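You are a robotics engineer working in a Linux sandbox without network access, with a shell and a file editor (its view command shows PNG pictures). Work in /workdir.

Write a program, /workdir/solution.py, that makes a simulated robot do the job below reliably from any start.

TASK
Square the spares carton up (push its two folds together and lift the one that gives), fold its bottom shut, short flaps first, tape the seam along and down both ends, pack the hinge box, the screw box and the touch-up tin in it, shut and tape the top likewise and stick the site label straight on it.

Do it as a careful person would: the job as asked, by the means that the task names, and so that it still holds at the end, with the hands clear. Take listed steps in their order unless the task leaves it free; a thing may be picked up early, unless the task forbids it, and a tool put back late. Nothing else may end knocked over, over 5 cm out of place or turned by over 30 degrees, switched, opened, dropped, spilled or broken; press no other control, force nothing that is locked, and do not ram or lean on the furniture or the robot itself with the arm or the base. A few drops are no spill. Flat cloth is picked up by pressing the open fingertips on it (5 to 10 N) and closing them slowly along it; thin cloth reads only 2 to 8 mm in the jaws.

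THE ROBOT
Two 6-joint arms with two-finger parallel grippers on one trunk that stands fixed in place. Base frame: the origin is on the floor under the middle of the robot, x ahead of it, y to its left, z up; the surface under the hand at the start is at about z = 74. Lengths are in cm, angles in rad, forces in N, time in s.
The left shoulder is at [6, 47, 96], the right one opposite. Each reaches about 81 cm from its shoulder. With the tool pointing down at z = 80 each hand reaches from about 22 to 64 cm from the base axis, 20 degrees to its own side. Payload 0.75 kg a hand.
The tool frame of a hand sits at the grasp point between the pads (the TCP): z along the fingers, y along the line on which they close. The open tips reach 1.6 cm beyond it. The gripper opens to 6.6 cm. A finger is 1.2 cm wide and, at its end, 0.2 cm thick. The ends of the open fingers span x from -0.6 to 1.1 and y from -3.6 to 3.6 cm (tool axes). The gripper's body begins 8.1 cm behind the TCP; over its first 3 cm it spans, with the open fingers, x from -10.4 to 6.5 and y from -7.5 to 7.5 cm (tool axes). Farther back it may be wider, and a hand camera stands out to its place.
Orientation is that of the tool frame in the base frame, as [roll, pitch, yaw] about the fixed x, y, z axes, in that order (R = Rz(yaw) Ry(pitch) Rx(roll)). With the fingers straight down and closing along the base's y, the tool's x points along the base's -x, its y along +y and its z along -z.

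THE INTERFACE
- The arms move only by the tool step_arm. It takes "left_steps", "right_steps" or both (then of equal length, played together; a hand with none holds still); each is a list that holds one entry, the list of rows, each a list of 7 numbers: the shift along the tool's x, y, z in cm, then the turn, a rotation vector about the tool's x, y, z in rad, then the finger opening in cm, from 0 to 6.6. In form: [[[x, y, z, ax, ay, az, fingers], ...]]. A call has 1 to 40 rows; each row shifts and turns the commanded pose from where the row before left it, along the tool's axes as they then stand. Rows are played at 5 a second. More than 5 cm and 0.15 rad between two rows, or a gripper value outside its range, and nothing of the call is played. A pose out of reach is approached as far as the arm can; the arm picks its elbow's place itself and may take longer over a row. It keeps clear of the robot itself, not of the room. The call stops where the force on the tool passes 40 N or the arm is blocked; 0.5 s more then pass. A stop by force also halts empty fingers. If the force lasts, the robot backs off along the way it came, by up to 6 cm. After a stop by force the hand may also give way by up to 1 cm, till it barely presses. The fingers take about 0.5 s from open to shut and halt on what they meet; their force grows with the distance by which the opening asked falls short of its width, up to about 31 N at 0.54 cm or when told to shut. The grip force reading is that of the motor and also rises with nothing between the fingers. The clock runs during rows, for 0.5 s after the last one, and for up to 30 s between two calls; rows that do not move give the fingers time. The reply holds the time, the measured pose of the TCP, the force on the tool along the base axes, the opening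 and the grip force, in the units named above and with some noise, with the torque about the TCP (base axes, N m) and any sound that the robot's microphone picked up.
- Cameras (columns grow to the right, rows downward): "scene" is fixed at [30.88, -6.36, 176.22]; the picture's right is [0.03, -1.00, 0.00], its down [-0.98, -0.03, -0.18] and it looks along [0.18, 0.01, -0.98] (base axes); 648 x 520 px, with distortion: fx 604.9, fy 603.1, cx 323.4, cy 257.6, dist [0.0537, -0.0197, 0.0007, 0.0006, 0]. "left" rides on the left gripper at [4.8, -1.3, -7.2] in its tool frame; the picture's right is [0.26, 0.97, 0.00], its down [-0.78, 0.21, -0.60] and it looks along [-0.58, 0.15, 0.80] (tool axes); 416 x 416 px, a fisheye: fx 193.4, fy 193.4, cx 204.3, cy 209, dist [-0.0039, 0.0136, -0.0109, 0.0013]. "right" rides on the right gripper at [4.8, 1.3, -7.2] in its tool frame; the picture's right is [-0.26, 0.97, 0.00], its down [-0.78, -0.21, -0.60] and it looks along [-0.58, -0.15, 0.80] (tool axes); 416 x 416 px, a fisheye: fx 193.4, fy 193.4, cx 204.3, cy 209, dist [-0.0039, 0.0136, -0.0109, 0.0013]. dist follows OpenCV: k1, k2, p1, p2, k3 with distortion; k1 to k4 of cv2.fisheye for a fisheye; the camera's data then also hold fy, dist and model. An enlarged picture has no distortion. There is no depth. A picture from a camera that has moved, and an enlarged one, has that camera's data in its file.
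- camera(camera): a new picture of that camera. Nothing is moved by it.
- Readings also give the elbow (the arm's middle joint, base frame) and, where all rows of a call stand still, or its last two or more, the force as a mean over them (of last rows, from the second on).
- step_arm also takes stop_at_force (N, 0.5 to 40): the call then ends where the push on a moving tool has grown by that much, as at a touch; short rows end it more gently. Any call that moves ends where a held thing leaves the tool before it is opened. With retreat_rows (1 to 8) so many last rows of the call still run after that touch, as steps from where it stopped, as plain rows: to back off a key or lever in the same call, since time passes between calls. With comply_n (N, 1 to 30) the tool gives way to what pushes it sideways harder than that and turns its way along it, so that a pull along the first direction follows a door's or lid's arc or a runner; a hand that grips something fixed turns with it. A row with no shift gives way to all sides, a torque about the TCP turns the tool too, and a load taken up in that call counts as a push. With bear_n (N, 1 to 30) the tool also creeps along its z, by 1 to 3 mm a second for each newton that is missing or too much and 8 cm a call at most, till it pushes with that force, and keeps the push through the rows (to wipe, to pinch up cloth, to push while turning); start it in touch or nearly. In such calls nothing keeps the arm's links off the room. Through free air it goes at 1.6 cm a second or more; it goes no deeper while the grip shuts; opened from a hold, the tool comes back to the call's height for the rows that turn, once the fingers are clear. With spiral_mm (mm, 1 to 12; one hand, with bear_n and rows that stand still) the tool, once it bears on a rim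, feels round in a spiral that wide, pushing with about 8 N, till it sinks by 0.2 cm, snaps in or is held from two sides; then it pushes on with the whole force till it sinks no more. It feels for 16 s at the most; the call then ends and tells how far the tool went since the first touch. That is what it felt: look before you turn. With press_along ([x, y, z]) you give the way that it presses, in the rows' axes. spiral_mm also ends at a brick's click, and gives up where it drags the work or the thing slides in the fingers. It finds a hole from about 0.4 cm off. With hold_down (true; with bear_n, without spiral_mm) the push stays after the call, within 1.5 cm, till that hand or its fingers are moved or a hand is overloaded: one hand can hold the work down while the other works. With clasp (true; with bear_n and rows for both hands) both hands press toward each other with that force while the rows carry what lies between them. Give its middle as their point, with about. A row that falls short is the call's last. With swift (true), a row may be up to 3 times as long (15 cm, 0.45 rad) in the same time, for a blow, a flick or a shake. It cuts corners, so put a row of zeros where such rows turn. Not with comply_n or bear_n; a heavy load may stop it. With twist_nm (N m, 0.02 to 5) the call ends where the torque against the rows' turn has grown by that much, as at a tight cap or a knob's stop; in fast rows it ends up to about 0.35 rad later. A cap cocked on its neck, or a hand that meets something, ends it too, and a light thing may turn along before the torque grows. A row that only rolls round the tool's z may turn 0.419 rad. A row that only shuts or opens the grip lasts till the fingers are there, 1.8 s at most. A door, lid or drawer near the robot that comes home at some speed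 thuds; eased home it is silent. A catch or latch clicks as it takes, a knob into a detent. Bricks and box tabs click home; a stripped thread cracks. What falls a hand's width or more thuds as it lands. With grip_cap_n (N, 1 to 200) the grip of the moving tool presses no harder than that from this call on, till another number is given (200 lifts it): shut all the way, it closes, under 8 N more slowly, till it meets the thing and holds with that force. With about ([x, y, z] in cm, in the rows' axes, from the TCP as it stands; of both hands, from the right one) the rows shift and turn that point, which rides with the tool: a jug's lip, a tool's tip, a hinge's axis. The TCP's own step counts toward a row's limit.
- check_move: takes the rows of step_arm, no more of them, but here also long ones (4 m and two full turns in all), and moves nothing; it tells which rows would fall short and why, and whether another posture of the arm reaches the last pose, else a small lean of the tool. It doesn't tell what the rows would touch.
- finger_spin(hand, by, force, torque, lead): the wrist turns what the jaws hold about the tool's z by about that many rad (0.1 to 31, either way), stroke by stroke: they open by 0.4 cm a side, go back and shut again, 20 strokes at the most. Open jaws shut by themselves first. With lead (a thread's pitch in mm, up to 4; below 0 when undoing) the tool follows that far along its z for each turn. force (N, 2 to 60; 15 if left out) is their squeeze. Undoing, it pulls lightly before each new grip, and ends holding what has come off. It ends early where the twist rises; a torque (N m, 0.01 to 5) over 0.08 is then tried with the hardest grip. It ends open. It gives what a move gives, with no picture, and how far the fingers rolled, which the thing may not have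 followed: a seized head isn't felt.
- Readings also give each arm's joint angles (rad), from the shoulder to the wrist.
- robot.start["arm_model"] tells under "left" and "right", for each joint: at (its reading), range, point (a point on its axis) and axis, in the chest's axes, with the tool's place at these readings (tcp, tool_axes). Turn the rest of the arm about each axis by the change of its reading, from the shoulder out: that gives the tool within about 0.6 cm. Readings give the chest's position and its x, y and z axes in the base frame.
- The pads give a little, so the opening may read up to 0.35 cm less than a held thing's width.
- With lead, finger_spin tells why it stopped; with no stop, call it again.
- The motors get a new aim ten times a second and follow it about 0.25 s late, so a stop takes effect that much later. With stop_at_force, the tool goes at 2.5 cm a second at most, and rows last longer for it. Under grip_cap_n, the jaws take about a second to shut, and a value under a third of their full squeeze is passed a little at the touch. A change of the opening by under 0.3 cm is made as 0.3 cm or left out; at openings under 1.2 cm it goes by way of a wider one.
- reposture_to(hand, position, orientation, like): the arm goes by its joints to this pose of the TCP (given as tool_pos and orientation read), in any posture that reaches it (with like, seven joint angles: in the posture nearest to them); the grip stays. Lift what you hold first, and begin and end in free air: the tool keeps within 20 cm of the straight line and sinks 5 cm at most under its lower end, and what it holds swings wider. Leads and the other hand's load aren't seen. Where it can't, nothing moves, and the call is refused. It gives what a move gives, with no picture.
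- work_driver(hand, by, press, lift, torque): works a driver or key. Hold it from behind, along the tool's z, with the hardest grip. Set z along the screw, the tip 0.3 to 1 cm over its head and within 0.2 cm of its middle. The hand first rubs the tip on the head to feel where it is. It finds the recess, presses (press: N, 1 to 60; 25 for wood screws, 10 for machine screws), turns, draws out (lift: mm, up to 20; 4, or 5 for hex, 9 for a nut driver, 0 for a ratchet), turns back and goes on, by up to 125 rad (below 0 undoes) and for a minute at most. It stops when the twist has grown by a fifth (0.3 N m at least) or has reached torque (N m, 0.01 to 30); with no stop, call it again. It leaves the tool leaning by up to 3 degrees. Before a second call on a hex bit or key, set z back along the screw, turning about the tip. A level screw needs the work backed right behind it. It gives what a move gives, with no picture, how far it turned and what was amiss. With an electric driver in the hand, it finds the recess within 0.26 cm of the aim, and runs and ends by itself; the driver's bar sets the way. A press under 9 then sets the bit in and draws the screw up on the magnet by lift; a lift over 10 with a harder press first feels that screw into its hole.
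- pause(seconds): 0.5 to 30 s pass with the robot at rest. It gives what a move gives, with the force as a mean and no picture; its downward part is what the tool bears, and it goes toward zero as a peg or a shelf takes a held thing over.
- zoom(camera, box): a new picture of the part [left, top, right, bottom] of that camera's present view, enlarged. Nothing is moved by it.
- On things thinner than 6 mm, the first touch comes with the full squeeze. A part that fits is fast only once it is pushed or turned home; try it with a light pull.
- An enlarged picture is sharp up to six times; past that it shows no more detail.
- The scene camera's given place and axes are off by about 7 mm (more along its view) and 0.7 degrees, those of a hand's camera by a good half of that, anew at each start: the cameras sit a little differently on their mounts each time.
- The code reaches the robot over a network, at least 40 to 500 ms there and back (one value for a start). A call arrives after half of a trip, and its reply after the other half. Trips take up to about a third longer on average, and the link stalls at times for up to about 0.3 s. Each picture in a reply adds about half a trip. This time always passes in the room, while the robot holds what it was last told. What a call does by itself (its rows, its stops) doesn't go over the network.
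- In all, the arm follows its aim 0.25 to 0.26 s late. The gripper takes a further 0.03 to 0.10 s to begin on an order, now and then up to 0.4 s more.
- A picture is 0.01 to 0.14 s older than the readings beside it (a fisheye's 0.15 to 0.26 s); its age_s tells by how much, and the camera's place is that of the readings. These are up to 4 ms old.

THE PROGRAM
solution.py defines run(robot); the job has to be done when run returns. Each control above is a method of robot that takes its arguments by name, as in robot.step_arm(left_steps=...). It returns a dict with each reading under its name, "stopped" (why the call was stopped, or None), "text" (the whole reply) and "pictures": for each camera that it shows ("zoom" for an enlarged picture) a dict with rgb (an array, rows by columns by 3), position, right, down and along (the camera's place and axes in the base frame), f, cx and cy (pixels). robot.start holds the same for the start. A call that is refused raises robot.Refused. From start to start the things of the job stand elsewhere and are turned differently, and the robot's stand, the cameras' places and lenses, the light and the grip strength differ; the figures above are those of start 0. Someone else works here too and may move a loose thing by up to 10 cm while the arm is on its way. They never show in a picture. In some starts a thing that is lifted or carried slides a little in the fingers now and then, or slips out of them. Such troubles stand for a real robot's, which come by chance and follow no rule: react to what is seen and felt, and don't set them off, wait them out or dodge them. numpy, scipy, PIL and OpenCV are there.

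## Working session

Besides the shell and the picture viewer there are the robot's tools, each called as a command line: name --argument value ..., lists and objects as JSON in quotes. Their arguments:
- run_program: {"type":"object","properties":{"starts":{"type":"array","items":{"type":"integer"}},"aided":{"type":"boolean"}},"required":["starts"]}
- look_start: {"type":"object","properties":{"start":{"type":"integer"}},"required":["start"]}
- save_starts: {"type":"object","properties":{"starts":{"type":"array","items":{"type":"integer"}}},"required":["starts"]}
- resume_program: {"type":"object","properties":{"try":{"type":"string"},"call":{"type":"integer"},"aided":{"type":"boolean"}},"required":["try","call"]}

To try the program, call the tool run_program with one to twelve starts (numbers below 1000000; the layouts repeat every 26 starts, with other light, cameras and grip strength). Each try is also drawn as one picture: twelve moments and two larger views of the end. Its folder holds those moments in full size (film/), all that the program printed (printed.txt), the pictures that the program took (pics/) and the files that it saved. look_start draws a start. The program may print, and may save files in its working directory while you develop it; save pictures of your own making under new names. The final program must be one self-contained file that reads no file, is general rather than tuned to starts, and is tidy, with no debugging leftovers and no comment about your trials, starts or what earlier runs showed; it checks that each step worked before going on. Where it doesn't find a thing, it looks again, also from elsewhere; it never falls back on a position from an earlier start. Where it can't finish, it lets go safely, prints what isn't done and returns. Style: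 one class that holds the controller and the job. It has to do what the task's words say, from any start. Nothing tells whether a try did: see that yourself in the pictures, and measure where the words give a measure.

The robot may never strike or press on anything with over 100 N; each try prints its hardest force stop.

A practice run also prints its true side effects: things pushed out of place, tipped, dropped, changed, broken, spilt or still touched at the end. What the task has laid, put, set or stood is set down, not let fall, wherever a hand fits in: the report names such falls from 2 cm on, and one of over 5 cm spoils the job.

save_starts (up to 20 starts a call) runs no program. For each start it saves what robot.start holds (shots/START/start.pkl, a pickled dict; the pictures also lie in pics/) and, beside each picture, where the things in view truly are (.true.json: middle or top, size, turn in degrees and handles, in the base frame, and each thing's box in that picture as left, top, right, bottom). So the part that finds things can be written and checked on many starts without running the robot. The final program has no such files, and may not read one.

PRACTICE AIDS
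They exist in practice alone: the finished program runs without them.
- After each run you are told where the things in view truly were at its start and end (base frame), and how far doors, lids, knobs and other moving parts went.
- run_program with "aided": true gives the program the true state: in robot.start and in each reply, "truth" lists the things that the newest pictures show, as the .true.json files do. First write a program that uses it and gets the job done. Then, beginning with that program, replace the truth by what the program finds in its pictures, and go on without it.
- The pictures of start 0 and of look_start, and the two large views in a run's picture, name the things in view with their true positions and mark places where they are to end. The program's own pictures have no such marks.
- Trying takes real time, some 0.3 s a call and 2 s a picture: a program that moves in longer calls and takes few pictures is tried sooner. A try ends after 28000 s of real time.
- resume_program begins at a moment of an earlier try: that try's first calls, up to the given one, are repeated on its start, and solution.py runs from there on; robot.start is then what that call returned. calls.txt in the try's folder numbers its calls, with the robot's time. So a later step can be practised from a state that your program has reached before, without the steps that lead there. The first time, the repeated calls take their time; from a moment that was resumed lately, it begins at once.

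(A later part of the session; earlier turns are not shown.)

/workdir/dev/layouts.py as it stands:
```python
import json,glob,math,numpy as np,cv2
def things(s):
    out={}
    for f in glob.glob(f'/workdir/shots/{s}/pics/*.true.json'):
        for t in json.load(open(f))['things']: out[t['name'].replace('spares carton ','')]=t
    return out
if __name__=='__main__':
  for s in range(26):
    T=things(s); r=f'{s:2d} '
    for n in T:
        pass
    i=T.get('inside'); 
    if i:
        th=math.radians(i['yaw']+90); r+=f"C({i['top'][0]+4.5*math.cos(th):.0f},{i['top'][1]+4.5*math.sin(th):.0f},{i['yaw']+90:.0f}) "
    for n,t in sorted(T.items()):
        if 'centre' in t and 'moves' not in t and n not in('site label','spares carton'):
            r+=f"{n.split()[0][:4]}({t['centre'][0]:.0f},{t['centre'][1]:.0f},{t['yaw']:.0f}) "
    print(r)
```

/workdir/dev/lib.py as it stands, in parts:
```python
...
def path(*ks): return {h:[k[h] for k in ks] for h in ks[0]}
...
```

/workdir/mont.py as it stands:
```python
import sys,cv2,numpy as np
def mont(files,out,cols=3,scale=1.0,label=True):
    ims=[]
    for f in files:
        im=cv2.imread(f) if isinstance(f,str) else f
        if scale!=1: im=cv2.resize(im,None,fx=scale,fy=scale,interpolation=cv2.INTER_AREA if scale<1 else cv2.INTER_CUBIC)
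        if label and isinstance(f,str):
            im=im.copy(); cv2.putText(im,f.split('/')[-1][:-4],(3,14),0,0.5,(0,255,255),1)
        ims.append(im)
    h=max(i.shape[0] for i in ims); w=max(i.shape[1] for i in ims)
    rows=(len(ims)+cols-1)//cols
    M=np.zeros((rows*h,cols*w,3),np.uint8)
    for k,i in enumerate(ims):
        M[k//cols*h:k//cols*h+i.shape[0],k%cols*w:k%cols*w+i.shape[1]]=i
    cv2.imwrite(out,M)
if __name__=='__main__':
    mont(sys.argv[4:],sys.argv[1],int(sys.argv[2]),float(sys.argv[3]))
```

View /tmp/a.png

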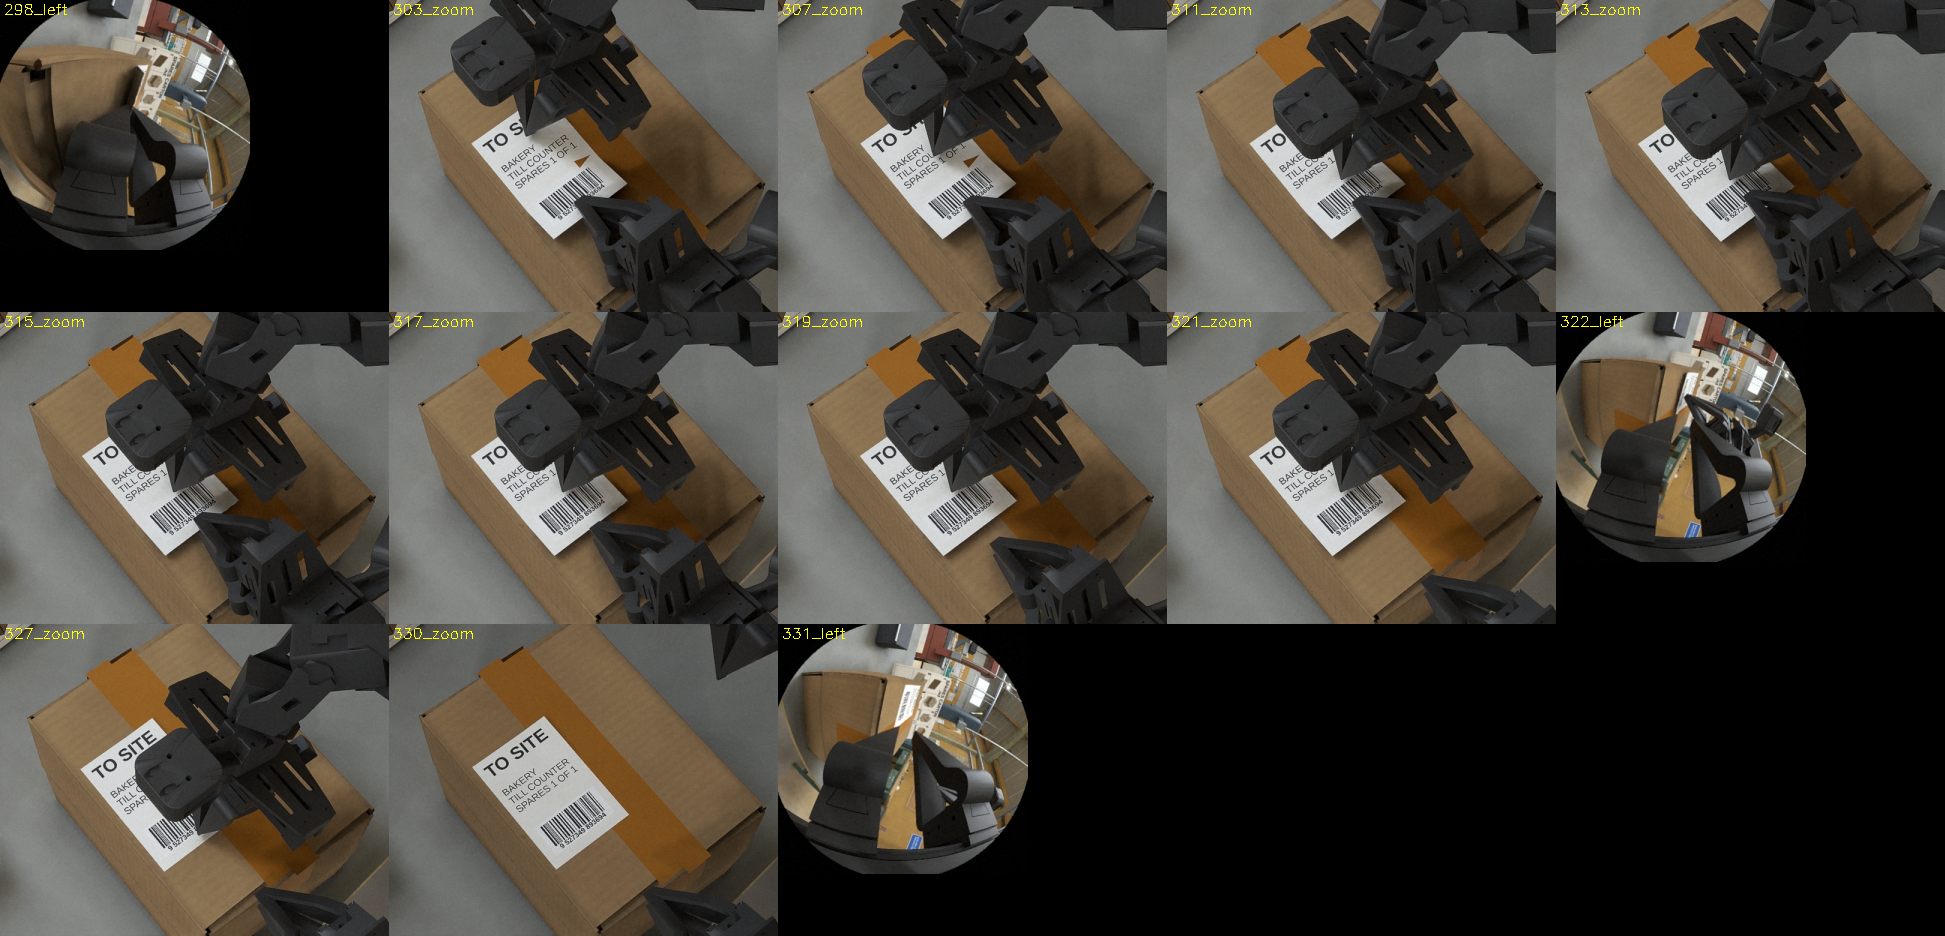

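```bash
cd /workdir/dev
python3 layouts.py; for f in e7 e8 e15 e17 e18 e20 e21; do echo "## $f"; cat $f.py; done
```

```text
 0 C(50,-12,0) hing(46,22,-91) labe(63,13,-90) scre(46,9,-115) touc(34,9,-113) 
 1 C(45,-2,0) hing(38,16,174) labe(58,23,-90) scre(29,33,3) touc(29,24,175) 
 2 C(36,-10,8) hing(44,36,156) labe(56,21,-96) scre(33,20,-94) touc(56,10,86) 
 3 C(42,-7,-12) hing(42,26,-65) labe(59,17,-104) scre(39,42,171) touc(30,20,22) 
 4 C(44,-11,15) hing(45,18,-83) labe(61,15,-97) scre(32,14,-46) touc(33,23,87) 
 5 C(37,-19,2) hing(44,7,-87) labe(55,13,-87) scre(34,4,-132) touc(36,21,161) 
 6 C(39,-19,27) hing(47,8,71) labe(63,10,-90) red(42,-60,6) scre(38,5,178) touc(33,17,60) 
 7 C(48,-14,-9) hing(43,16,116) labe(58,13,-90) scre(30,7,-31) touc(32,24,-74) 
 8 C(45,-9,19) hing(47,30,-106) labe(56,15,-91) scre(32,16,173) touc(30,31,-164) 
 9 C(44,-4,-16) cart(75,-10,-90) hing(37,25,-12) labe(53,23,-90) scre(42,34,91) touc(32,34,-15) 
10 C(45,-12,0) hing(45,9,98) labe(58,13,-90) scre(38,25,-87) touc(29,16,-62) 
11 C(44,-16,-12) cart(70,-26,-92) hing(43,10,118) scre(32,5,148) touc(32,16,82) 
12 C(55,-20,-1) hing(45,0,-90) scre(47,12,-82) touc(57,18,-37) 
13 C(46,-10,14) hing(56,34,-68) labe(64,14,-84) scre(47,15,-63) touc(45,31,-94) 
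14 C(43,-7,-1) hing(44,24,-46) labe(58,13,-90) scre(45,12,-92) touc(30,23,79) 
15 C(47,-8,5) hing(44,15,9) labe(64,16,-109) red(46,-48,31) scre(47,27,173) touc(30,13,10) 
16 C(33,-15,37) hing(42,28,26) labe(58,11,-58) red(40,-57,16) scre(29,4,88) touc(33,12,-63) 
17 C(44,-12,-4) hing(43,11,74) labe(62,12,-99) scre(32,8,-57) touc(46,26,-175) 
18 C(41,-12,36) hing(45,17,-96) labe(61,20,-95) scre(34,12,-124) touc(33,21,-146) 
19 C(37,-19,-16) cart(77,-31,-83) hing(39,15,-115) labe(54,8,-82) red(43,-57,0) scre(39,1,-79) touc(29,2,103) 
20 C(50,-6,0) hing(48,18,-87) labe(63,18,-90) scre(34,12,170) touc(48,30,-25) 
21 C(45,-16,0) hing(43,3,21) labe(58,8,-90) red(46,-58,5) scre(30,-0,-119) touc(30,17,47) 
22 C(41,-4,4) hing(43,20,78) labe(56,27,-103) scre(31,22,-116) touc(36,38,120) 
23 C(52,-27,-36) cart(84,-25,-94) hing(43,7,93) labe(58,1,-95) scre(36,-8,-65) touc(32,5,14) 
24 C(46,-7,11) hing(52,27,124) labe(67,19,-90) scre(42,13,-167) touc(38,27,-78) 
25 C(52,-18,6) hing(47,5,-82) labe(60,16,-85) scre(38,17,88) touc(39,9,6) 
## e7
def run(robot):
    b=Exp(robot).setup('/workdir/runs/010_start26/s1.pkl')
    b.sent['right']=shifted(b.sent['right'],-1.9*Z)
    aL,aR=rad(20),rad(28)
    O,u,v=frame_of(b)
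    P=lambda a,c,w:O+a*u+c*v+w*Z
    def RL(a): return frame_zx(-Z*math.cos(a)-v*math.sin(a), -v)
    def RR(a): return frame_zx(-Z*math.cos(a)+v*math.sin(a), v)
    def left(vv,w,a,uu=0): return tip_pose(P(uu,vv,w),RL(a),(-0.6,0,1.6))
    def right(vv,w,a): return tip_pose(P(0,vv,w),RR(a),(-0.6,0,1.6))
    b.move(left=b.posture('left',left(14,8,aL)),right=b.posture('right',right(-31.5,8,aR)),jaws={'right':4,'left':4})
    b.move(left=left(13.6,2,aL),right=right(-31.5,2,aR))
    b.move(left=left(13.6,-0.6,aL),right=right(-31.5,-0.5,aR),speed=3); b.st('down')
    b.move(left=left(12.6,-0.6,aL,-0.8),right=right(-31.5,1,aR),speed=3); b.st('down')
    for w in (0.3,0.5,0.7,0.9):
        b.log('--- w',w)
        b.move(right=right(-31,w,aR),speed=3)
        b.move(right=right(-25.5,w,aR),speed=3); b.st('push'); b.pic('right'); b.angles()
        b.move(right=right(-25.5,w+1.5,aR),speed=3); b.st('lift'); b.pic('left'); b.angles()
        if b.things['left wall']['now']>5: break
        b.move(right=[right(-25.5,w,aR),right(-31,w,aR),right(-31,2,aR)],speed=5)
    b.save('s2')
## e8
def run(robot):
    b=Exp(robot).setup('/workdir/runs/014_start26/s2.pkl')
    O,u,v=frame_of(b)
    P=lambda a,c,w:O+a*u+c*v+w*Z
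    def RL(a): return frame_zx(-Z*math.cos(a)-v*math.sin(a), -v)
    def RR(a): return frame_zx(-Z*math.cos(a)+v*math.sin(a), v)
    def left(vv,w,a,uu=0): return tip_pose(P(uu,vv,w),RL(a),(-0.6,0,1.6))
    def right(vv,w,a): return tip_pose(P(0,vv,w),RR(a),(0.6,0,1.6))
    def arc(ph,sq,dn,a):
        f=rad(ph); return right(-12-17*math.cos(f)+sq,0.4+17*math.sin(f)-dn,rad(a))
    b.move(right=arc(12,0.8,0,28),speed=4); b.st('12'); b.pic('right'); b.angles()
    b.move(right=arc(25,0.3,0.3,28),left=left(13.0,-0.2,rad(40)),speed=4); b.st('25'); b.pic('right'); b.angles()
    for ph in (45,60,75,90):
        b.move(right=arc(ph,0.0,0.8,28),speed=5); b.st(f'{ph}'); b.pic('left' if ph%30 else 'right'); b.angles()
    b.save('s3')
    b.goto('right',shifted(b.aim('right'),-6*v),speed=2); b.st('released'); b.pic(); b.angles()
    b.call('pause',seconds=10); b.pic(); b.angles()
## e15
def run(robot):
    b=Exp(robot).setup('/workdir/runs/015_start26/s3.pkl')
    def look(tag,cam='right'): b.st(tag,'r'); b.pic(cam); b.angles()
    b.move(right=shifted(b.aim('right'),-0.3*Y),left=shifted(b.aim('left'),2*Y+1*Z),speed=3)
    b.move(left=shifted(b.aim('left'),18*Y-4*X+20*Z)); b.pic()
    O,u,v=frame_of(b)
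    def RR(a): return frame_zx(-Z*math.cos(a)+v*math.sin(a), v)
    def arc(ph,a=28,r=16.7,out=0):
        f=rad(ph); n=-math.sin(f)*v-math.cos(f)*Z
        return tip_pose(O+(-12-r*math.cos(f))*v+(0.4+r*math.sin(f))*Z+out*n,RR(rad(a)),(0.6,0,1.6))
    b.move(right=[arc(a) for a in np.linspace(90,120,5)],speed=6); look('over 120')
    b.move(right=[arc(a,out=0.2) for a in np.linspace(120,140,4)],speed=6); look('over 140')
    b.save('s4')
    b.move(right=[arc(a,r=15,out=0.6) for a in np.linspace(135,120,3)],speed=6); look('back 120')
    for a in (105,90,75,60):
        b.move(right=arc(a,r=15,out=0.6,a=45),speed=6); look(f'back {a}')
    b.pic(); b.angles(); b.save('s5')
## e17
def run(robot):
    b=Exp(robot).setup('/workdir/runs/023_start26/s5.pkl')
    O,u,v=frame_of(b); O=np.array([45.9,-8.8,74])
    def look(tag,cam='scene'): b.st(tag); b.pic(cam); b.angles()
    W={h:wall_frame(h,O,u,v,76) for h in HANDS}
    G={h:pose(flap_grip(h,W[h],38,-2.5,0)[:3,3],flap_grip(h,wall_frame(h,O,u,v,90),38,-2.5,0)[:3,:3]) for h in HANDS}
    b.move(right=shifted(b.aim('right'),-3*v+8*Z))
    back=lambda T,d:T@pose([0,0,-d])
    b.move(right=shifted(b.aim('right'),-14*X))
    b.move(**{h:b.posture(h,shifted(back(G[h],6),SIDE[h]*6*v+12*Z)) for h in HANDS},jaws={h:3.5 for h in HANDS})
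    b.move(**{h:back(G[h],6) for h in HANDS}); look('before','left'); b.pic('right')
    b.move(**G,speed=6)
    b.move(jaws={h:0 for h in HANDS},wait=3); look('pinched')
    b.save('s6')
    def at(x,y,z,th,g,yaw=0): return {h:flap_grip(h,pose([x,y,z],Rz(rad(yaw))@Ry(rad(th))),38,-2.5,g) for h in HANDS}
    def path(*ks): return {h:[k[h] for k in ks] for h in HANDS}
    b.move(**at(45,-7,86,0,-10,-5),speed=5); look('lifted')
    b.move(**path(*[at(42,-2,76+13.7*math.sin(rad(t))+8.9*math.cos(rad(t)),t,-20) for t in (15,30,45)]),speed=10); look('45')
    b.move(**path(*[at(42,-2,76+13.7*math.sin(rad(t))+8.9*math.cos(rad(t)),t,-20) for t in (60,75,90)]),speed=10); look('90')
    b.move(**at(42,-2,87.8,90,-20),speed=4); look('down')
    b.save('s7')
    b.move(jaws={h:3.0 for h in HANDS},wait=3); look('open')
    b.save('s8')
## e18
def run(robot):
    b=Exp(robot).setup('/workdir/runs/027_start26/s6.pkl')
    def look(tag,cam='scene'): b.st(tag); b.pic(cam); b.angles()
    def at(x,y,z,th,g,yaw=0,sk=0):
        out={}
        for h in HANDS:
            C=pose([x,y,z],Rz(rad(yaw))@Ry(rad(th))); W=pose([0,SIDE[h]*12,0])
            out[h]=flap_grip(h,C@W@pose([0,0,0],Rx(rad(-sk)))@inv(W),38,-2.5,g)
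        return out
    def path(*ks): return {h:[k[h] for k in ks] for h in HANDS}
    b.move(**at(45,-7,86,0,-10,-5),speed=5)
    b.move(**path(*[at(max(37,44-t/7),-2,76+13.7*math.sin(rad(t))+8.9*math.cos(rad(t)),t,-20) for t in (15,30,45,60,75,90)],at(40,-2,89,90,-20)),speed=10); look('90')
    b.move(**at(40,-2,87.8,90,-20),speed=4); look('down')
    b.save('s7')
    b.move(**at(40,-2,87.8,90,-5),speed=4)
    b.move(jaws={h:4.0 for h in HANDS},wait=3); look('open')
    b.save('s8')
## e20
def run(robot):
    b=Exp(robot).setup('/workdir/runs/028_start26/s8.pkl')
    def look(tag,cam='scene'): b.st(tag); b.pic(cam); b.angles()
    C=stand(40.2,-2.3,-1)
    b.move(**{h:flap_grip(h,C,25,-2.5,-20,11.5) for h in HANDS})
    P=lambda g,lean,r=6.5:{h:flap_push(h,C,g,r,lean) for h in HANDS}
    b.move(**{h:b.posture(h,P(-30,35,10)[h]) for h in HANDS},jaws={h:3 for h in HANDS})
    b.move(**P(-20,35)); look('ready')
    b.save('s9')
    b.move(**path(*[P(g,35-g/9) for g in range(0,91,15)]),speed=10); look('90')
    b.move(**path(*[P(g,25) for g in (75,60,45,30)]),speed=8); look('off')
    b.move(**path(*[P(g,25) for g in range(45,121,15)]),speed=10); look('120')
    b.move(**path(*[P(g,25) for g in (105,90,75,60)]),speed=8); look('off')
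    b.move(**path(*[P(g,20) for g in range(75,141,15)]),speed=10); look('135')
    b.move(**path(*[P(g,20) for g in (120,105,90,75,60)]),speed=8); look('off')
    b.save('s10')
## e21
def run(robot):
    b=Exp(robot).setup('/workdir/runs/030_start26/s10.pkl')
    def look(tag,cam='scene'): b.st(tag); b.pic(cam); b.angles()
    C=stand(40,-2.3,1)
    b.move(**{h:shifted(b.aim(h),SIDE[h]*6*Y+7*Z) for h in HANDS})
    G=lambda C,s=6.5:{'left':long_grip(C,1,35,4,1,s=s),'right':long_grip(C,-1,-10,-4,-1,s=s)}
    b.move(**{h:b.posture(h,back(G(C)[h],6)) for h in HANDS},jaws={h:4 for h in HANDS})
    b.move(**G(C),speed=8)
    b.move(jaws={h:0 for h in HANDS},wait=3); look('pinched')
    b.move(**path(G(stand(40,-2.3,1,89)),*[G(stand(40+2*t,-2.3-9*t,70*t,89)) for t in (0.25,0.5,0.75,1)]),speed=10)
    C=stand(42,-11.3,70,87.9)
    b.move(**G(C),speed=4); b.move(jaws={h:3 for h in HANDS},wait=3)
    b.move(**{h:back(b.aim(h),5) for h in HANDS}); look('free')
    b.save('s11')
    C=stand(42,-11.6,70.5)
    P=lambda g,r=6.5:{'left':long_push(C,1,g,4,r=r),'right':long_push(C,-1,g,-4,r=r)}
    b.move(**{h:b.posture(h,P(-25,11)[h]) for h in HANDS})
    b.move(**P(-15))
    b.save('s12')
    for g in (15,35,60,88):
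        b.move(**path(P(g-10),P(g)),speed=6); look(f'{g}')
    b.save('s13')
```

```bash
cd /workdir/dev; cat kin.py plan.py; for f in e27 e31 ; do echo "## $f"; cat $f.py; done
```

```text
import math
import numpy as np
from scipy.spatial.transform import Rotation as Rot

SIDE = {'left': 1.0, 'right': -1.0}
UPPER, FORE, HAND, CRANK = 30.59, 30.0, 20.0, 0.1974
LIMITS = np.array([[-3.05, 3.05], [-1.815, 1.2217], [0.035, 3.106], [-3.054, 3.054], [-1.8326, 2.199], [-3.054, 3.054]])
X, Y, Z = np.eye(3)


def unit(v):
    v = np.asarray(v, float)
    return v / np.linalg.norm(v)


def rot(axis, angle):
    return Rot.from_rotvec(unit(axis) * angle).as_matrix()


def rotvec(R):
    return Rot.from_matrix(R).as_rotvec()


def pose(p, R=None):
    T = np.eye(4)
    T[:3, 3] = p
    if R is not None:
        T[:3, :3] = R
    return T


def inv(T):
    return pose(-T[:3, :3].T @ T[:3, 3], T[:3, :3].T)


def app(T, P):
    return np.asarray(P, float) @ T[:3, :3].T + T[:3, 3]


def frame_zy(z, y):
    z = unit(z)
    x = unit(np.cross(y, z))
    return np.column_stack([x, np.cross(z, x), z])


def frame_zx(z, x):
    z = unit(z)
    y = unit(np.cross(z, x))
    return np.column_stack([np.cross(y, z), y, z])


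def Rz(a):
    c, s = math.cos(a), math.sin(a)
    return np.array([[c, -s, 0], [s, c, 0], [0, 0, 1.0]])


def Ry(a):
    c, s = math.cos(a), math.sin(a)
    return np.array([[c, 0, s], [0, 1.0, 0], [-s, 0, c]])


def Rx(a):
    c, s = math.cos(a), math.sin(a)
    return np.array([[1.0, 0, 0], [0, c, -s], [0, s, c]])


def shoulder(hand):
    return np.array([6.0, 47.0 * SIDE[hand], 96.0])


def fk(hand, q, links=False):
    m = -SIDE[hand]
    R = Rz(m * q[0])
    elbow = shoulder(hand) + R @ Ry(q[1] + CRANK) @ Z * UPPER
    R = R @ Ry(q[1] + q[2])
    wrist = elbow + R[:, 2] * FORE
    R = R @ Rz(m * q[3]) @ Ry(q[4]) @ Rz(m * q[5])
    T = pose(wrist + R[:, 2] * HAND, R)
    return (T, elbow, wrist) if links else T


def ik(hand, T):
    """Both wrist postures (elbow up) for a tool pose, and how far the wrist is inside the arm's reach."""
    m = -SIDE[hand]
    w = T[:3, 3] - T[:3, 2] * HAND - shoulder(hand)
    d = float(np.linalg.norm(w))
    spare = UPPER + FORE - d
    d = min(d, UPPER + FORE - 1e-6)
    head = math.atan2(w[1], w[0])
    lean = math.atan2(math.hypot(w[0], w[1]), w[2])
    a = math.acos(max(-1, min(1, (UPPER ** 2 + d * d - FORE ** 2) / (2 * UPPER * d))))
    b = math.acos(max(-1, min(1, (FORE ** 2 + d * d - UPPER ** 2) / (2 * FORE * d))))
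    q1 = lean - a - CRANK
    W = (Rz(head) @ Ry(lean + b)).T @ T[:3, :3]
    bend = math.acos(max(-1, min(1, W[2, 2])))
    out = []
    for s in (1, -1):
        out.append(np.array([m * head, q1, lean + b - q1, m * math.atan2(s * W[1, 2], s * W[0, 2]), s * bend,
                             m * math.atan2(s * W[2, 1], -s * W[2, 0])]))
    return out, spare
def solid(T, size):
    return inv(T), np.asarray(size, float) / 2


def hand_balls(hand, jaw):
    """The hand as balls (x, y, z, radius) in its tool frame."""
    eye = -1.3 * SIDE[hand]
    balls = [(0, y, -9.5, 2.0) for y in (-6, -3, 0, 3, 6)]
    for s in (1, -1):
        balls += [(0, s * (jaw / 2 + 0.1), 1.0, 0.7), (-0.2, s * (jaw / 2 + 0.4), -0.3, 1.1),
                  (-0.7, s * (jaw / 2 + 0.8), -2.3, 1.7), (-1.4, s * (jaw / 2 + 1.3), -5.4, 2.6)]
    balls += [(-8, 0, -12, 3.3), (-4, 0, -12.5, 2.2), (5, eye, -7.8, 1.9), (3.2, eye, -10.5, 2.0), (0, 0, -13, 3.7), (0, 0, -17, 3.7)]
    return np.array(balls)


FIXED = {'table': solid(pose([60, 0, 64]), [200, 200, 20]), 'plate': solid(pose([0, 0, 74]), [39, 140, 20]),
         'mast': solid(pose([-4, 0, 110]), [16, 16, 120])}


class Planner:
    def balls(self, h, q):
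        T, elbow, wrist = fk(h, q, True)
        own = np.vstack([hand_balls(h, self.jaw[h]), self.load[h]])
        arm = [np.r_[wrist + t * (elbow - wrist), 3.6] for t in np.linspace(0, 1, 8)]
        return np.vstack([np.column_stack([app(T, own[:, :3]), own[:, 3]]), arm])

    def gaps(self, B, others, skip=()):
        """How far the balls B are from each solid, and from the other arm's balls."""
        out = [np.min(np.linalg.norm(B[:, None, :3] - others[None, :, :3], axis=2) - B[:, None, 3] - others[None, :, 3])]
        for name, (T, half) in {**FIXED, **self.solids}.items():
            d = np.abs(app(T, B[:, :3])) - half
            gap = np.linalg.norm(np.maximum(d, 0), axis=1) + np.minimum(d.max(axis=1), 0) - B[:, 3]
            out.append(99.0 if name in skip else gap.min())
        return np.array(out)

    def route(self, h, goal, margin=2.5):
        """Joint waypoints to the goal that keep clear of everything known; less clear only near a tight start or end."""
        other = HANDS[1 - HANDS.index(h)]
        others = self.balls(other, self.q[other])
        ends = [self.balls(h, q) for q in (self.q[h], goal)]
        slack = [self.gaps(B, others) - 0.25 for B in ends]
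        low, high = LIMITS.T + self.dq[h] + np.array([[0.1], [-0.1]])
        (low if goal[4] > 0 else high)[4] = math.copysign(0.25, goal[4])

        def free(q):
            B = self.balls(h, q)
            need = np.min([s + 0.2 * np.linalg.norm((B - E)[:, :3], axis=1).max() for s, E in zip(slack, ends)], axis=0)
            return np.all(self.gaps(B, others) >= np.minimum(need, margin))

        def span(a, b):
            return np.linalg.norm((self.balls(h, a) - self.balls(h, b))[:, :3], axis=1).max() + 5 * np.abs(a - b).max()

        def clear(a, b):
            n = math.ceil(span(a, b) / 1.5) + 1
            return all(free(a + (b - a) * i / n) for i in sorted(range(1, n + 1), key=lambda i: (i * 0.618) % 1))

        def exits(q):
            T = fk(h, q)
            out = [q]
            for step in (-4 * T[:3, 2], -8 * T[:3, 2], 6 * Z, 12 * Z, -5 * T[:3, 2] + 8 * Z, -8 * T[:3, 2] + 8 * unit(shoulder(h) - T[:3, 3])):
                e, spare = nearest_joints(h, shifted(T, step), q)
                if spare > 1 and np.all(e > low) and np.all(e < high) and clear(q, e):
                    out.append(e)
            return out

        if clear(self.q[h], goal):
            return [goal]
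        rng = np.random.default_rng(0)
        trees = [[(e, [e] if i else []) for i, e in enumerate(exits(q))] for q in (self.q[h], goal)]
        for i in range(1500):
            grow, meet = trees[i % 2], trees[1 - i % 2]
            if i < 2 * max(map(len, trees)) and i // 2 < len(grow) and i < 14:
                new, way = grow[i // 2]
            else:
                aim = np.clip(self.q[h] + rng.random() * (goal - self.q[h]) + rng.normal(0, 0.25 + i / 1500, 6), low, high)
                near, way = min(grow, key=lambda n: np.abs(n[0] - aim) @ WEIGHT)
                new = near + (aim - near) * min(1, 25 / (np.abs(near - aim) @ WEIGHT))
                if not clear(near, new):
                    continue
                way = way + [new]
                grow.append((new, way))
            for near, rest in sorted(meet, key=lambda n: np.abs(n[0] - new) @ WEIGHT)[:7 if i < 14 else 2]:
                if clear(new, near):
                    a, b = (way, rest) if i % 2 == 0 else (rest, way)
                    points = [self.q[h]] + a + b[::-1] + [goal]
                    short = [0]
                    while short[-1] < len(points) - 1:
                        short.append(next(j for j in range(len(points) - 1, short[-1], -1)
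                                          if j == short[-1] + 1 or clear(points[short[-1]], points[j])))
                    return [points[j] for j in short[1:]]
        raise Failed(f'no free way for the {h} hand')

    def travel(self, h, goal, jaw=None, **k):
        goal = goal if goal.ndim == 1 else self.posture(h, goal)
        if (goal - self.dq[h])[4] * (self.q[h] - self.dq[h])[4] < 0:
            mean, bend = (goal + self.q[h]) / 2, 0.3 * np.sign(goal[4])
            self.travel(h, np.array([0.35, -0.6, 2.1, mean[3], -bend, mean[5]]), jaw, **k)
            self.flip(h, np.array([0.35, -0.6, 2.1, mean[3], bend, mean[5]]))
        before = self.jaw[h]
        self.jaw[h] = max(before, jaw or 0)
        way = self.route(h, goal)
        self.jaw[h] = before
        return self.move(**{h: way}, jaws=None if jaw is None else {h: jaw}, **k)

    def flip(self, h, q):
        T = fk(h, q - self.dq[h])
        self.call('reposture_to', hand=h, position=T[:3, 3].tolist(), orientation=Rot.from_matrix(T[:3, :3]).as_euler('xyz').tolist(),
                  like=np.insert(q - self.dq[h], 2, 0).tolist())
        self.sent[h], self.q[h] = T, q


WEIGHT = np.array([50, 45, 35, 15, 20, 8.0])
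## e27
def run(robot):
    b=Exp(robot).setup('/workdir/runs/031_start26/s11.pkl')
    def look(tag,cam='scene'): b.st(tag); b.log('      grip',b.now['right_grasp_force']); b.zoom_at([42,-10,95],45); b.angles()
    K=rim(41.3,-11.4,70,92.7)
    b.room26(); b.solids['carton']=solid(K@pose([0,0,-5]),[25.6,18.6,27.6])
    b.travel('left',back(end_pinch(K,1,0),6),4)
    b.travel('right',wedge(K,-1.5,10),3.5)
    b.move(left=end_pinch(K,1,0),speed=8); b.grip('left',0,3)
    b.move(right=wedge(K,-1.5,0.3),speed=8)
    b.move(jaws={'right':6.6},wait=4,grip_cap_n=10); look('spread')
    b.save('s12')
    b.move(right=wedge(K,-1.5,-1.5),speed=3); look('half')
    b.move(right=wedge(K,-1.5,-3.0),speed=3); look('down')
    b.move(left=[end_pinch(K,1,g) for g in (10,20,30,40)],push={'left':-5*Z},speed=5); look('40')
    b.save('s13')
    b.move(jaws={'right':3},wait=2); b.move(right=wedge(K,-1.5,11),speed=10); look('out')
    b.move(left=[end_pinch(K,1,g) for g in (50,60,70)],push={'left':-5*Z},speed=5); look('70')
    b.save('s14')
## e31
def run(robot):
    b=Exp(robot).setup('/workdir/runs/042_start26/s13b.pkl')
    def look(tag,cam='scene'): b.st(tag); b.zoom_at([44,-11,95],50); b.angles(('red tape gun',))
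    K=true_rim(b); c=-K[:3,1]
    b.solids['carton']=solid(K@pose([0,0,-5]),[25.6,18.6,27.6])
    L=lambda g: folder(K,1,g,0,swing=35); R=lambda g: folder(K,-1,g,-1)
    b.travel('left',L(-5),0)
    b.move(left=[L(g) for g in (15,30,45,60,75,90)],right=[R(g) for g in (-20,-10,-3,3,5,5)],speed=6)
    b.move(push={'left':-22*Z})
    b.move(right=[R(g) for g in (20,35,50,65,80,90)],left=b.q['left'],speed=6,
           push={'right':[f*c-v*Z for f,v in ((6,2),(6,4),(5,6),(3,8),(1,9),(0,18))],'left':[-22*Z-f*c for f in (3,3,3,2,0,0)]}); look('front')
    b.move(left=[L(g) for g in (75,60,35,15)],push={'left':0*Z},speed=8)
    b.move(left=[shifted(L(15),4*Z),shifted(holder(K,30,5,4.6),6*Z),holder(K,30,5,4.6)],jaws={'left':4.6}); look('over')
    b.move(left=[holder(K,g,5,4.6) for g in (50,65,80,90)],push={'left':[-f*c-v*Z for f,v in ((1,1),(2,4),(1,8),(0,12))]},speed=6)
    b.move(right=back(b.aim('right'),8),push={'right':0*Z,'left':-26*Z}); look('held')
    b.save('s14')
    K=true_rim(b)
    b.solids['carton']=solid(K@pose([0,0,-9.2]),[24.8,17.8,19])
    take_gun(b)
    b.travel('right',taper(K,-16,-5,84)); look('gun')
    b.save('s15')
    b.move(right=taper(K,-13.6,-5,84),push={'right':5*K[:3,0]+3.5*Z},speed=4); look('touch')
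    b.move(right=taper(K,-13.6,0,84),speed=4); look('up')
    b.move(right=[taper(K,-12.4-1.2*math.cos(t),0.3+1.2*math.sin(t),84) for t in (0.5,1,1.57)]+[taper(K,-5,1.5,84)],
           push={'right':[5*(K[:3,0]*math.cos(t)-Z*math.sin(t))+3.5*Z for t in (0.5,1,1.57)]},speed=4); look('top')
    b.save('s16')
```

```bash
cd /workdir/dev; for f in e34 e35 e36 e37 e38 e39 e40; do echo "## $f"; cat $f.py; done; ls; cat calib2.py; cat viz.py
```

```text
## e34
def run(robot):
    b=Exp(robot).setup('/workdir/runs/043_start26/s14.pkl')
    K=true_rim(b)
    b.solids['carton']=solid(K@pose([0,0,-9.2]),[24.8,17.8,19])
    G=pose([50.9,-53.3,76.9],Rz(rad(5)))
    T=G@inv(HGrev(0))
    b.travel('right',shifted(T,10*Z),5.5)
    b.move(right=T,speed=8); b.st('at gun','r')
    b.grip('right',0,grip_cap_n=200); b.st('gripped','r'); b.zoom_at([50,-53,78],40); b.angles(('red tape gun',))
    b.save('g0')
    b.move(right=shifted(T,18*Z),speed=8); b.st('lifted','r'); b.zoom_at([50,-53,88],50); b.log(b.things['red tape gun']); b.pic('right')
    R0=(gun_at(np.zeros(3),rad(34),rim(0,0,70)[:3,0])@inv(HGrev(35)))[:3,:3]
    for z in (106,98):
        for y in (-20,-14,-8,-2):
            W=lambda x: pose(np.array([x,y,z])+20*R0[:,2],R0)
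            Ts=[b.sent['right'],pose([40,-30,110],b.sent['right'][:3,:3]),W(25)]+[W(x) for x in range(16,-13,-2)]
            r=b.robot.check_move(right_steps=[rows_of(Ts)])
            b.log('probe',z,y,r['text'].replace('\n',' | ')[:330])
## e35
def run(robot):
    b=Exp(robot).setup('/workdir/runs/045_start26/g0.pkl')
    K=true_rim(b); E=K[:3,0]
    def look(tag): b.zoom_at([50,-17,97],40); gunlog0(b,K,tag,True)
    def go(ps,speed=4): b.move(right=[taper0(K,e,z,a) for e,z,a,F in ps],push={'right':[F for e,z,a,F in ps]},speed=speed); gunlog0(b,K,f'a{ps[-1][2]} f{np.linalg.norm(ps[-1][3]):.0f}')
    hold_gun(b)
    b.move(right=shifted(b.aim('right'),15*Z),speed=8); b.zoom_at([50,-53,88],50); gunlog0(b,K,'lifted',True)
    b.travel('right',b.posture('right',taper0(K,-16,-7,90),flip=True)); look('behind'); b.pic('right')
    b.save('g1')
    for z,F in ((-7,3),(-5,5),(-3,7)):
        go([(-13.6,z,90,F*E)]); go([(-13.6,z+2,90,F*E)]); look('wall')
    go([(-16,-1,90,0*E)]); look('off')
    go([(-16,4,84,0*E),(-11.5,3,84,0*E)],8)
    for e,F in ((-11.5,2),(-9,4),(-6.5,6)):
        go([(e,1.5,84,-F*Z)]); go([(e+2.5,1.5,84,-F*Z)]); look('top')
    b.pic('right')
    b.save('g2')
## e36
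def run(robot):
    b=Exp(robot).setup('/workdir/runs/047_start26/g2.pkl')
    K=true_rim(b); E=K[:3,0]; C=-K[:3,1]
    def look(tag): b.zoom_at([38,-12,95],50); gunlog0(b,K,tag,True); b.angles(); b.tight(tag)
    def go(ps,speed=4): b.move(right=[taper0(K,e,z,a) for e,z,a,F in ps],push={'right':[F for e,z,a,F in ps]},speed=speed); gunlog0(b,K,f'a{ps[-1][2]} f{np.linalg.norm(ps[-1][3]):.0f}')
    b.move(left=shifted(b.aim('left'),3*Z),push={'left':0*Z},speed=6); look('L off')
    P=folder(K,1,90,3,r=2,swing=10)
    b.move(left=[shifted(b.aim('left'),3*Z+5*C),shifted(P,6*Z),P],jaws={'left':0})
    b.move(push={'left':-24*Z}); look('L again')
    go([(4,1.5,65,-4*Z),(12.4,1.5,42,-4*Z)]); look('end')
    b.save('g3')
    A=b.sent['right']
    for y,z in ((0,0),(5,0),(10,0),(0,-8)):
        Ts=[A,shifted(A,np.array([5,y,z-4]))]+[shifted(A,np.array([-x,y,z-4])) for x in range(-3,17,2)]
        b.log('probe',y,z,'wrist',(A[:3,3]-20*A[:3,2]+[5,y,z-4]).round(0),b.robot.check_move(right_steps=[rows_of(Ts)])['text'].replace('\n',' | ')[:250])
    F=5
    go([(12.4+1.2*math.sin(t),0.8+1.2*math.cos(t),35,F*(-E*math.sin(t)-Z*math.cos(t))) for t in (0.5,1,1.57)]+[(13.6,-1,33,-F*E)])
    for z in (-3,-5,-7): go([(13.6,z,32,-F*E)])
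    look('down')
    b.save('g4')
    for a in (38,44,50,56,62): go([(13.6,-7,a,-F*E)])
    look('tipped')
    go([(16,-7,55,0*E)]); go([(16,-3,50,0*E)]); go([(16,4,50,0*E)]); look('off')
## e37
def run(robot):
    b=Exp(robot).setup('/workdir/runs/048_start26/g3.pkl')
    K=true_rim(b); E=K[:3,0]; C=-K[:3,1]
    def look(tag): b.zoom_at([30,-8,93],34); gunlog0(b,K,tag,True); b.tight(tag)
    def go(ps,speed=4): b.move(right=[taper0(K,e,z,a) for e,z,a,F in ps],push={'right':[F for e,z,a,F in ps]},speed=speed); gunlog0(b,K,f'a{ps[-1][2]} f{np.linalg.norm(ps[-1][3]):.0f}')
    F=5
    go([(14.5,1.5,35,-1*Z),(15,0,30,0*Z)]); go([(13.6,0,28,-F*E)])
    for z in (-1.5,-3,-4.5,-6,-7.5): go([(13.6,z,28,-F*E)])
    look('down')
    b.save('g4')
    for a in (35,41,47,53,59): go([(13.6,-7.5,a,-F*E)])
    look('tipped')
    go([(15.5,-7.5,55,0*E)]); go([(17,-7.5,50,0*E)]); go([(19,-7.5,50,0*E)]); go([(21,-7.5,50,0*E)]);  go([(19,0,50,0*E),(10,6,70,0*E)],8); look('off')
    b.save('g5')
## e38
def run(robot):
    b=Exp(robot).setup('/workdir/runs/049_start26/g5.pkl')
    K=true_rim(b); E=K[:3,0]; C=-K[:3,1]
    def look(tag): b.st(tag); b.pic(); b.angles(('red tape gun',))
    b.move(push={'left':0*Z}); b.move(left=back(b.aim('left'),7))
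    G=pose([50.9,-53.3,76.9],Rz(rad(5))); T=G@inv(H0)
    b.travel('right',shifted(T,10*Z)); b.move(right=shifted(T,0.3*Z),speed=6); drop_gun(b); b.move(right=T); b.grip('right',5.5); b.move(right=shifted(T,10*Z)); look('gun back'); K=true_rim(b)
    b.solids['gun']=solid(G,[31,13,6])
    b.save('f0')
    B=K@pose([0,0,-6.5]); SG=1
    for h in HANDS: b.travel(h,clasper(h,B,0,35,3),5.5)
    b.move(**{h:clasper(h,B,0,35) for h in HANDS},speed=5); b.move(push={h:-7*SIDE[h]*C for h in HANDS}); look('clasped')
    def at(x,y,yaw,z,rho,t): return {h:clasper(h,rim(x,y,yaw,z),SG*rho,t) for h in HANDS}
    def go(ks,yaw,**k): b.move(**path(*ks),push={h:7*SIDE[h]*rim(0,0,yaw)[:3,1] for h in HANDS},**k)
    go([at(42,-12,64,89,0,35),at(40,-9,80,93,0,35)],80,speed=6); look('lifted')
    go([at(40,-9,80,93,r,35*math.cos(rad(r))) for r in range(15,91,15)],80,speed=10); look('90')
    go([at(40,-9,80,93,r,40*math.cos(rad(r))) for r in range(105,181,15)],80,speed=10); look('180')
    go([at(42,-11,70,84,180,-40),at(42,-11,70,80.5,180,-40)],70,speed=6); look('down')
    b.move(**{h:clasper(h,rim(42,-11,70,80.5),SG*180,-40,3) for h in HANDS},push={h:0*Z for h in HANDS},speed=6); look('free')
    b.save('f1')
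## e39
def run(robot):
    b=Exp(robot).setup('/workdir/runs/051_start26/f0.pkl')
    K=true_rim(b); E=K[:3,0]; C=-K[:3,1]
    def look(tag): b.st(tag); b.pic(); t=b.things['spares carton']; b.log('      ',t['centre'],t['yaw'],t['tilt'],b.now['time'])
    B=K@pose([0,0,-6])
    for h in HANDS: b.travel(h,clasper(h,B,0,35,3),5.5)
    b.move(**{h:clasper(h,B,0,35,0) for h in HANDS},speed=5)
    B=rim(42,-10,85,86.7); C=-B[:3,1]
    b.move(**{h:clasper(h,B,0,35,0) for h in HANDS},push={h:-3*SIDE[h]*C for h in HANDS},speed=5); look('moved'); b.pic('right')
    b.move(push={h:0*Z for h in HANDS}); b.move(**{h:clasper(h,B,0,35,2) for h in HANDS}); b.save('f2')
    for F,t,xs,jaw in ((10,35,1,0),(10,35,-1,5.5),(10,0,-1,5.5),(10,15,-1,0)):
        at=lambda z,gap=0:{h:shifted(clasper(h,B,0,t,gap,xs),z*Z) for h in HANDS}
        b.move(**{h:b.posture(h,T) for h,T in at(0.5,2).items()},jaws={h:jaw for h in HANDS})
        b.move(**at(0.5),speed=5); b.move(push={h:-F*SIDE[h]*C for h in HANDS}); b.st(f'clasped {F} {t} {xs} {jaw}')
        b.move(**at(3),speed=10); look('lifted'); b.pic('right')
        b.move(**at(0.5),speed=10); b.move(push={h:0*Z for h in HANDS}); b.move(**at(0.5,2))
## e40
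def run(robot):
    b=Exp(robot).setup('/workdir/runs/053_start26/f2.pkl')
    def look(tag): b.st(tag); b.pic(); t=b.things['spares carton']; b.log('      ',t['centre'],t['yaw'],t['tilt'],b.things['inside']['top'])
    B=rim(43.7,-10.4,84,85.7); C=-B[:3,1]; F=9
    b.move(**{h:clasper(h,B,0,8,2) for h in HANDS})
    b.move(**{h:clasper(h,B,0,8) for h in HANDS},speed=5); b.move(push={h:-F*SIDE[h]*C for h in HANDS}); look('clasped')
    def at(x,y,yaw,z,rho,t,gap=0): return {h:clasper(h,rim(x,y,yaw,z),rho,t,gap) for h in HANDS}
    def go(ks,yaw,**k): b.move(**path(*ks),push={h:F*SIDE[h]*rim(0,0,yaw)[:3,1] for h in HANDS},**k)
    go([at(43.7,-10.4,84,89,0,8),at(40,-10,90,94,0,8)],90,speed=8); look('lifted')
    go([at(40,-10,90,94,r,8*math.cos(rad(r))) for r in range(15,91,15)],90,speed=10); look('90')
    go([at(40,-10,90,94,r,8*math.cos(rad(r))) for r in range(105,181,15)],90,speed=10); look('180')
    go([at(40,-10,90,84,180,-8),at(40,-10,90,81.2,180,-8)],90,speed=6); look('down')
    b.move(push={h:0*Z for h in HANDS}); b.move(**at(40,-10,90,82,180,-12,3),speed=6); look('free')
    b.save('f3')
base.py
calib.py
calib2.py
dev.py
dry.py
e1.py
e10.py
e11.py
e12.py
e13.py
e14.py
e15.py
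e16.py
e17.py
e18.py
e19.py
e2.py
e20.py
e21.py
e22.py
e23.py
e24.py
e25.py
e26.py
e27.py
e28.py
e29.py
e3.py
e30.py
e31.py
e32.py
e33.py
e34.py
e35.py
e36.py
e37.py
e38.py
e39.py
e4.py
e40.py
e41.py
e42.py
e43.py
e44.py
e5.py
e6.py
e7.py
e8.py
e9.py
kin.py
layouts.py
lib.py
mk.py
plan.py
stiff.py
t1.py
t2.py
t2lib.py
viz.py
from calib import *
def carton_feature(p):
    im=cv2.GaussianBlur(p['rgb'].astype(np.float32),(0,0),0.6)+3
    return im
def torque(h,q):
    T,e,w=fk(h,q,True); S=shoulder(h); m=-SIDE[h]
    R1=Rz(m*q[0]); R3=R1@Ry(q[1]+q[2]); R4=R3@Rz(m*q[3])
    ax=[Z*m,R1[:,1],R1[:,1],R3[:,2]*m,R4[:,1],T[:3,2]*m]; pt=[S,S,e,w,w,w]
    ms=[(0.8,S+0.7*(e-S),1),(0.6,e+0.55*(w-e),2),(0.7,app(T,[-1,0,-11]),5)]
    return np.array([sum(np.cross(c-pt[j],-Z*9.81*mm)@ax[j] for mm,c,k in ms if k>=j) for j in range(6)])/100
def bundle(ds,O,flex=False,show=None):
    P=[];N=[]
    for a,b,n in outline():
        for t in np.linspace(0,1,int(np.linalg.norm(b-a)/0.7)): P.append(a+t*(b-a)); N.append(n)
    P0=np.array(P); P=app(O,P0); N=np.array(N)@O[:3,:3].T; D=np.cross(N,Z)
    h=ds[0]['cam']; V=[]
    for d in ds:
        M=meas(d['now'],h); q=np.delete(d['now'][h+'_joint angles'],2); q=min(ik(h,M)[0],key=lambda a:abs(a-q).sum())
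        V.append((d['pic'],q,inv(M)@camT(d['pic']),carton_feature(d['pic']),torque(h,q)))
    def cam(v,x): return fk(h,v[1]+x[:6]+x[12:18]*v[4])@v[2]@pose(x[6:9],Rot.from_rotvec(x[9:12]).as_matrix())
    x=np.zeros(22); sd=np.r_[[0.05]*6,[0.3]*3,[0.006]*3,[0.02 if flex else 1e-6]*6,[0.1]*4]
    N0=N@O[:3,:3]; G=np.stack([abs(N0[:,0]),N0[:,1]>0.5,N0[:,1]<-0.5],1)
    def pts(x): return P+(G@x[18:21])[:,None]*N+x[21]*Z
    for R in (24,16,10,6,3,2,2):
        obs=[]
        for v in V:
            p=v[0]; T=cam(v,x); uv=project(p,pts(x),T); t=project(p,pts(x)+0.1*D,T)-uv; n=np.column_stack([t[:,1],-t[:,0]]); n/=np.linalg.norm(n,axis=1)[:,None]
            n*=np.sign(((project(p,pts(x)+0.1*N,T)-uv)*n).sum(1))[:,None]
            im=v[3]; c=project(p,app(O,[[a,b,1] for a in (-9,0,9) for b in (-20,-12,0,6)]),T).astype(int).clip(0,415); c=im[c[:,1],c[:,0]]; c=np.median(c[c.sum(1)>250],0)
            ch=im/im.sum(2,keepdims=True); F=np.exp(-((ch-c/c.sum())**2).sum(2)/0.07**2)*np.minimum(1,im.sum(2)/c.sum()/0.85)
            s=np.arange(-R-3,R+3.01,0.25); Q=uv[:,None]+s[None,:,None]*n[:,None]
            f=map_coordinates(F,[Q[...,1],Q[...,0]],order=1); l=map_coordinates(im.mean(2),[Q[...,1],Q[...,0]],order=1)
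            g=(f[:,8:-16]-f[:,16:-8])*(l[:,24:]>55)*(f[:,:-24]>0.6)
            k=g.argmax(1); ok=(g.max(1)>0.3)&(np.hypot(*(uv-[p['cx'],p['cy']]).T)<190)
            obs.append((ok,(uv+s[12:-12][k][:,None]*n)[ok],n[ok]))
        def res(x): return np.concatenate([((project(v[0],pts(x)[ok],cam(v,x))-q)*n).sum(1) for v,(ok,q,n) in zip(V,obs)])
        w=np.ones(len(res(x)))
        for it in range(3):
            r=least_squares(lambda x:np.r_[res(x)*w,x/sd*2],x,x_scale=sd,max_nfev=3); x=r.x
            w=1/np.sqrt(1+(res(x)/max(0.6,R/6))**2)
    e=res(x); print(h,'n',len(e),'med',np.median(abs(e)).round(3),'dq',np.degrees(x[:6]),'mount',x[6:9],np.degrees(x[9:12]),'flex',x[12:18]*1000,'shape',x[18:])
    if show is not None:
        for v in V:
            im=bgr(v[0])
            for a in project(v[0],pts(x),cam(v,x)): im[int(round(np.clip(a[1],0,415))),int(round(np.clip(a[0],0,415)))]=(0,255,0)
            show.append(im)
    return x
if __name__=='__main__':
  show=[]
  for run,h in (('007_start26','right'),('007_start26','left'),('007_start0','left')):
    ds=[load(f) for f in sorted(glob.glob(f'../runs/{run}/dump/*{h}.pkl'))]
    bundle(ds,pose([50,-11.5,74]),False,show); bundle(ds,pose([50,-11.5,74]),True)
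  mont(show[:24:3],'/tmp/a.png',4,1)
from kin import *
import cv2,pickle,glob,sys
sys.path.insert(0,'/workdir')
from mont import mont
np.set_printoptions(precision=2,suppress=True,linewidth=200)
def camT(p): return pose(p['position'],Rot.from_matrix(np.column_stack([p['right'],p['down'],p['along']])).as_matrix())
def project(p,P,T=None):
    d=app(inv(camT(p) if T is None else T),np.atleast_2d(P))
    f,fy=p['f'],p.get('fy',p['f'])
    if p.get('model')=='fisheye':
        r=np.hypot(d[:,0],d[:,1])+1e-9; th=np.arctan2(r,d[:,2]); k=p['dist']
        s=th*(1+k[0]*th**2+k[1]*th**4+k[2]*th**6+k[3]*th**8)/r
        x,y=d[:,0]*s,d[:,1]*s
    else:
        x,y=d[:,0]/d[:,2],d[:,1]/d[:,2]
        if 'dist' in p:
            k1,k2,p1,p2,k3=p['dist']; r2=x*x+y*y; s=1+k1*r2+k2*r2**2+k3*r2**3
            x,y=x*s+2*p1*x*y+p2*(r2+2*x*x),y*s+p1*(r2+2*y*y)+2*p2*x*y
    return np.column_stack([p['cx']+f*x,p['cy']+fy*y])
def meas(s,h): return pose(s[h+'_tool_pos'],Rot.from_euler('xyz',s[h+'_orientation']).as_matrix())
def load(f): return pickle.load(open(f,'rb'))
def bgr(p): return np.ascontiguousarray(p['rgb'][...,::-1])
def rectify(p,T,xr,yr,res,Tc=None):
    xs=np.arange(xr[0],xr[1],1/res); ys=np.arange(yr[0],yr[1],1/res)
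    gx,gy=np.meshgrid(xs,ys); P=app(T,np.stack([gx.ravel(),gy.ravel(),0*gx.ravel()],1))
    uv=project(p,P,Tc).astype(np.float32).reshape(*gx.shape,2)
    return cv2.remap(bgr(p),uv[...,0],uv[...,1],cv2.INTER_CUBIC)
def grid(im,xr,yr,res,step=2):
    ov=im.copy()
    for x in np.arange(math.ceil(xr[0]/step)*step,xr[1],step):
        u=int((x-xr[0])*res); cv2.line(ov,(u,0),(u,im.shape[0]),(0,255,0),1); cv2.putText(im,f'{x:g}',(u+1,10),0,0.35,(0,255,255),1)
    for y in np.arange(math.ceil(yr[0]/step)*step,yr[1],step):
        v=int((y-yr[0])*res); cv2.line(ov,(0,v),(im.shape[1],v),(0,255,0),1); cv2.putText(im,f'{y:g}',(0,v-1),0,0.35,(0,255,255),1)
    return cv2.addWeighted(im,0.8,ov,0.2,0)
```

```bash
cd /workdir; ls shots/0 shots/0/pics; python3 - <<'E'
import cv2,numpy as np
ims=[]
for i in range(26):
    im=cv2.imread(f'shots/{i}/pics/000_scene.png') if __import__('os').path.exists(f'shots/{i}/pics/000_scene.png') else None
    if im is None:
        import glob; im=cv2.imread(sorted(glob.glob(f'shots/{i}/pics/*scene.png'))[0])
    im=cv2.resize(im,None,fx=0.5,fy=0.5,interpolation=cv2.INTER_AREA); cv2.putText(im,str(i),(4,18),0,0.6,(0,255,255),2); ims.append(im)
while len(ims)%6: ims.append(ims[0]*0)
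cv2.imwrite('/tmp/a.png',np.vstack([np.hstack(ims[i:i+6]) for i in range(0,len(ims),6)]))
E
```

```text
shots/0:
pics
start.pkl

shots/0/pics:
000_left.json
000_left.png
000_left.true.json
000_right.json
000_right.png
000_right.true.json
000_scene.json
000_scene.png
000_scene.true.json
```

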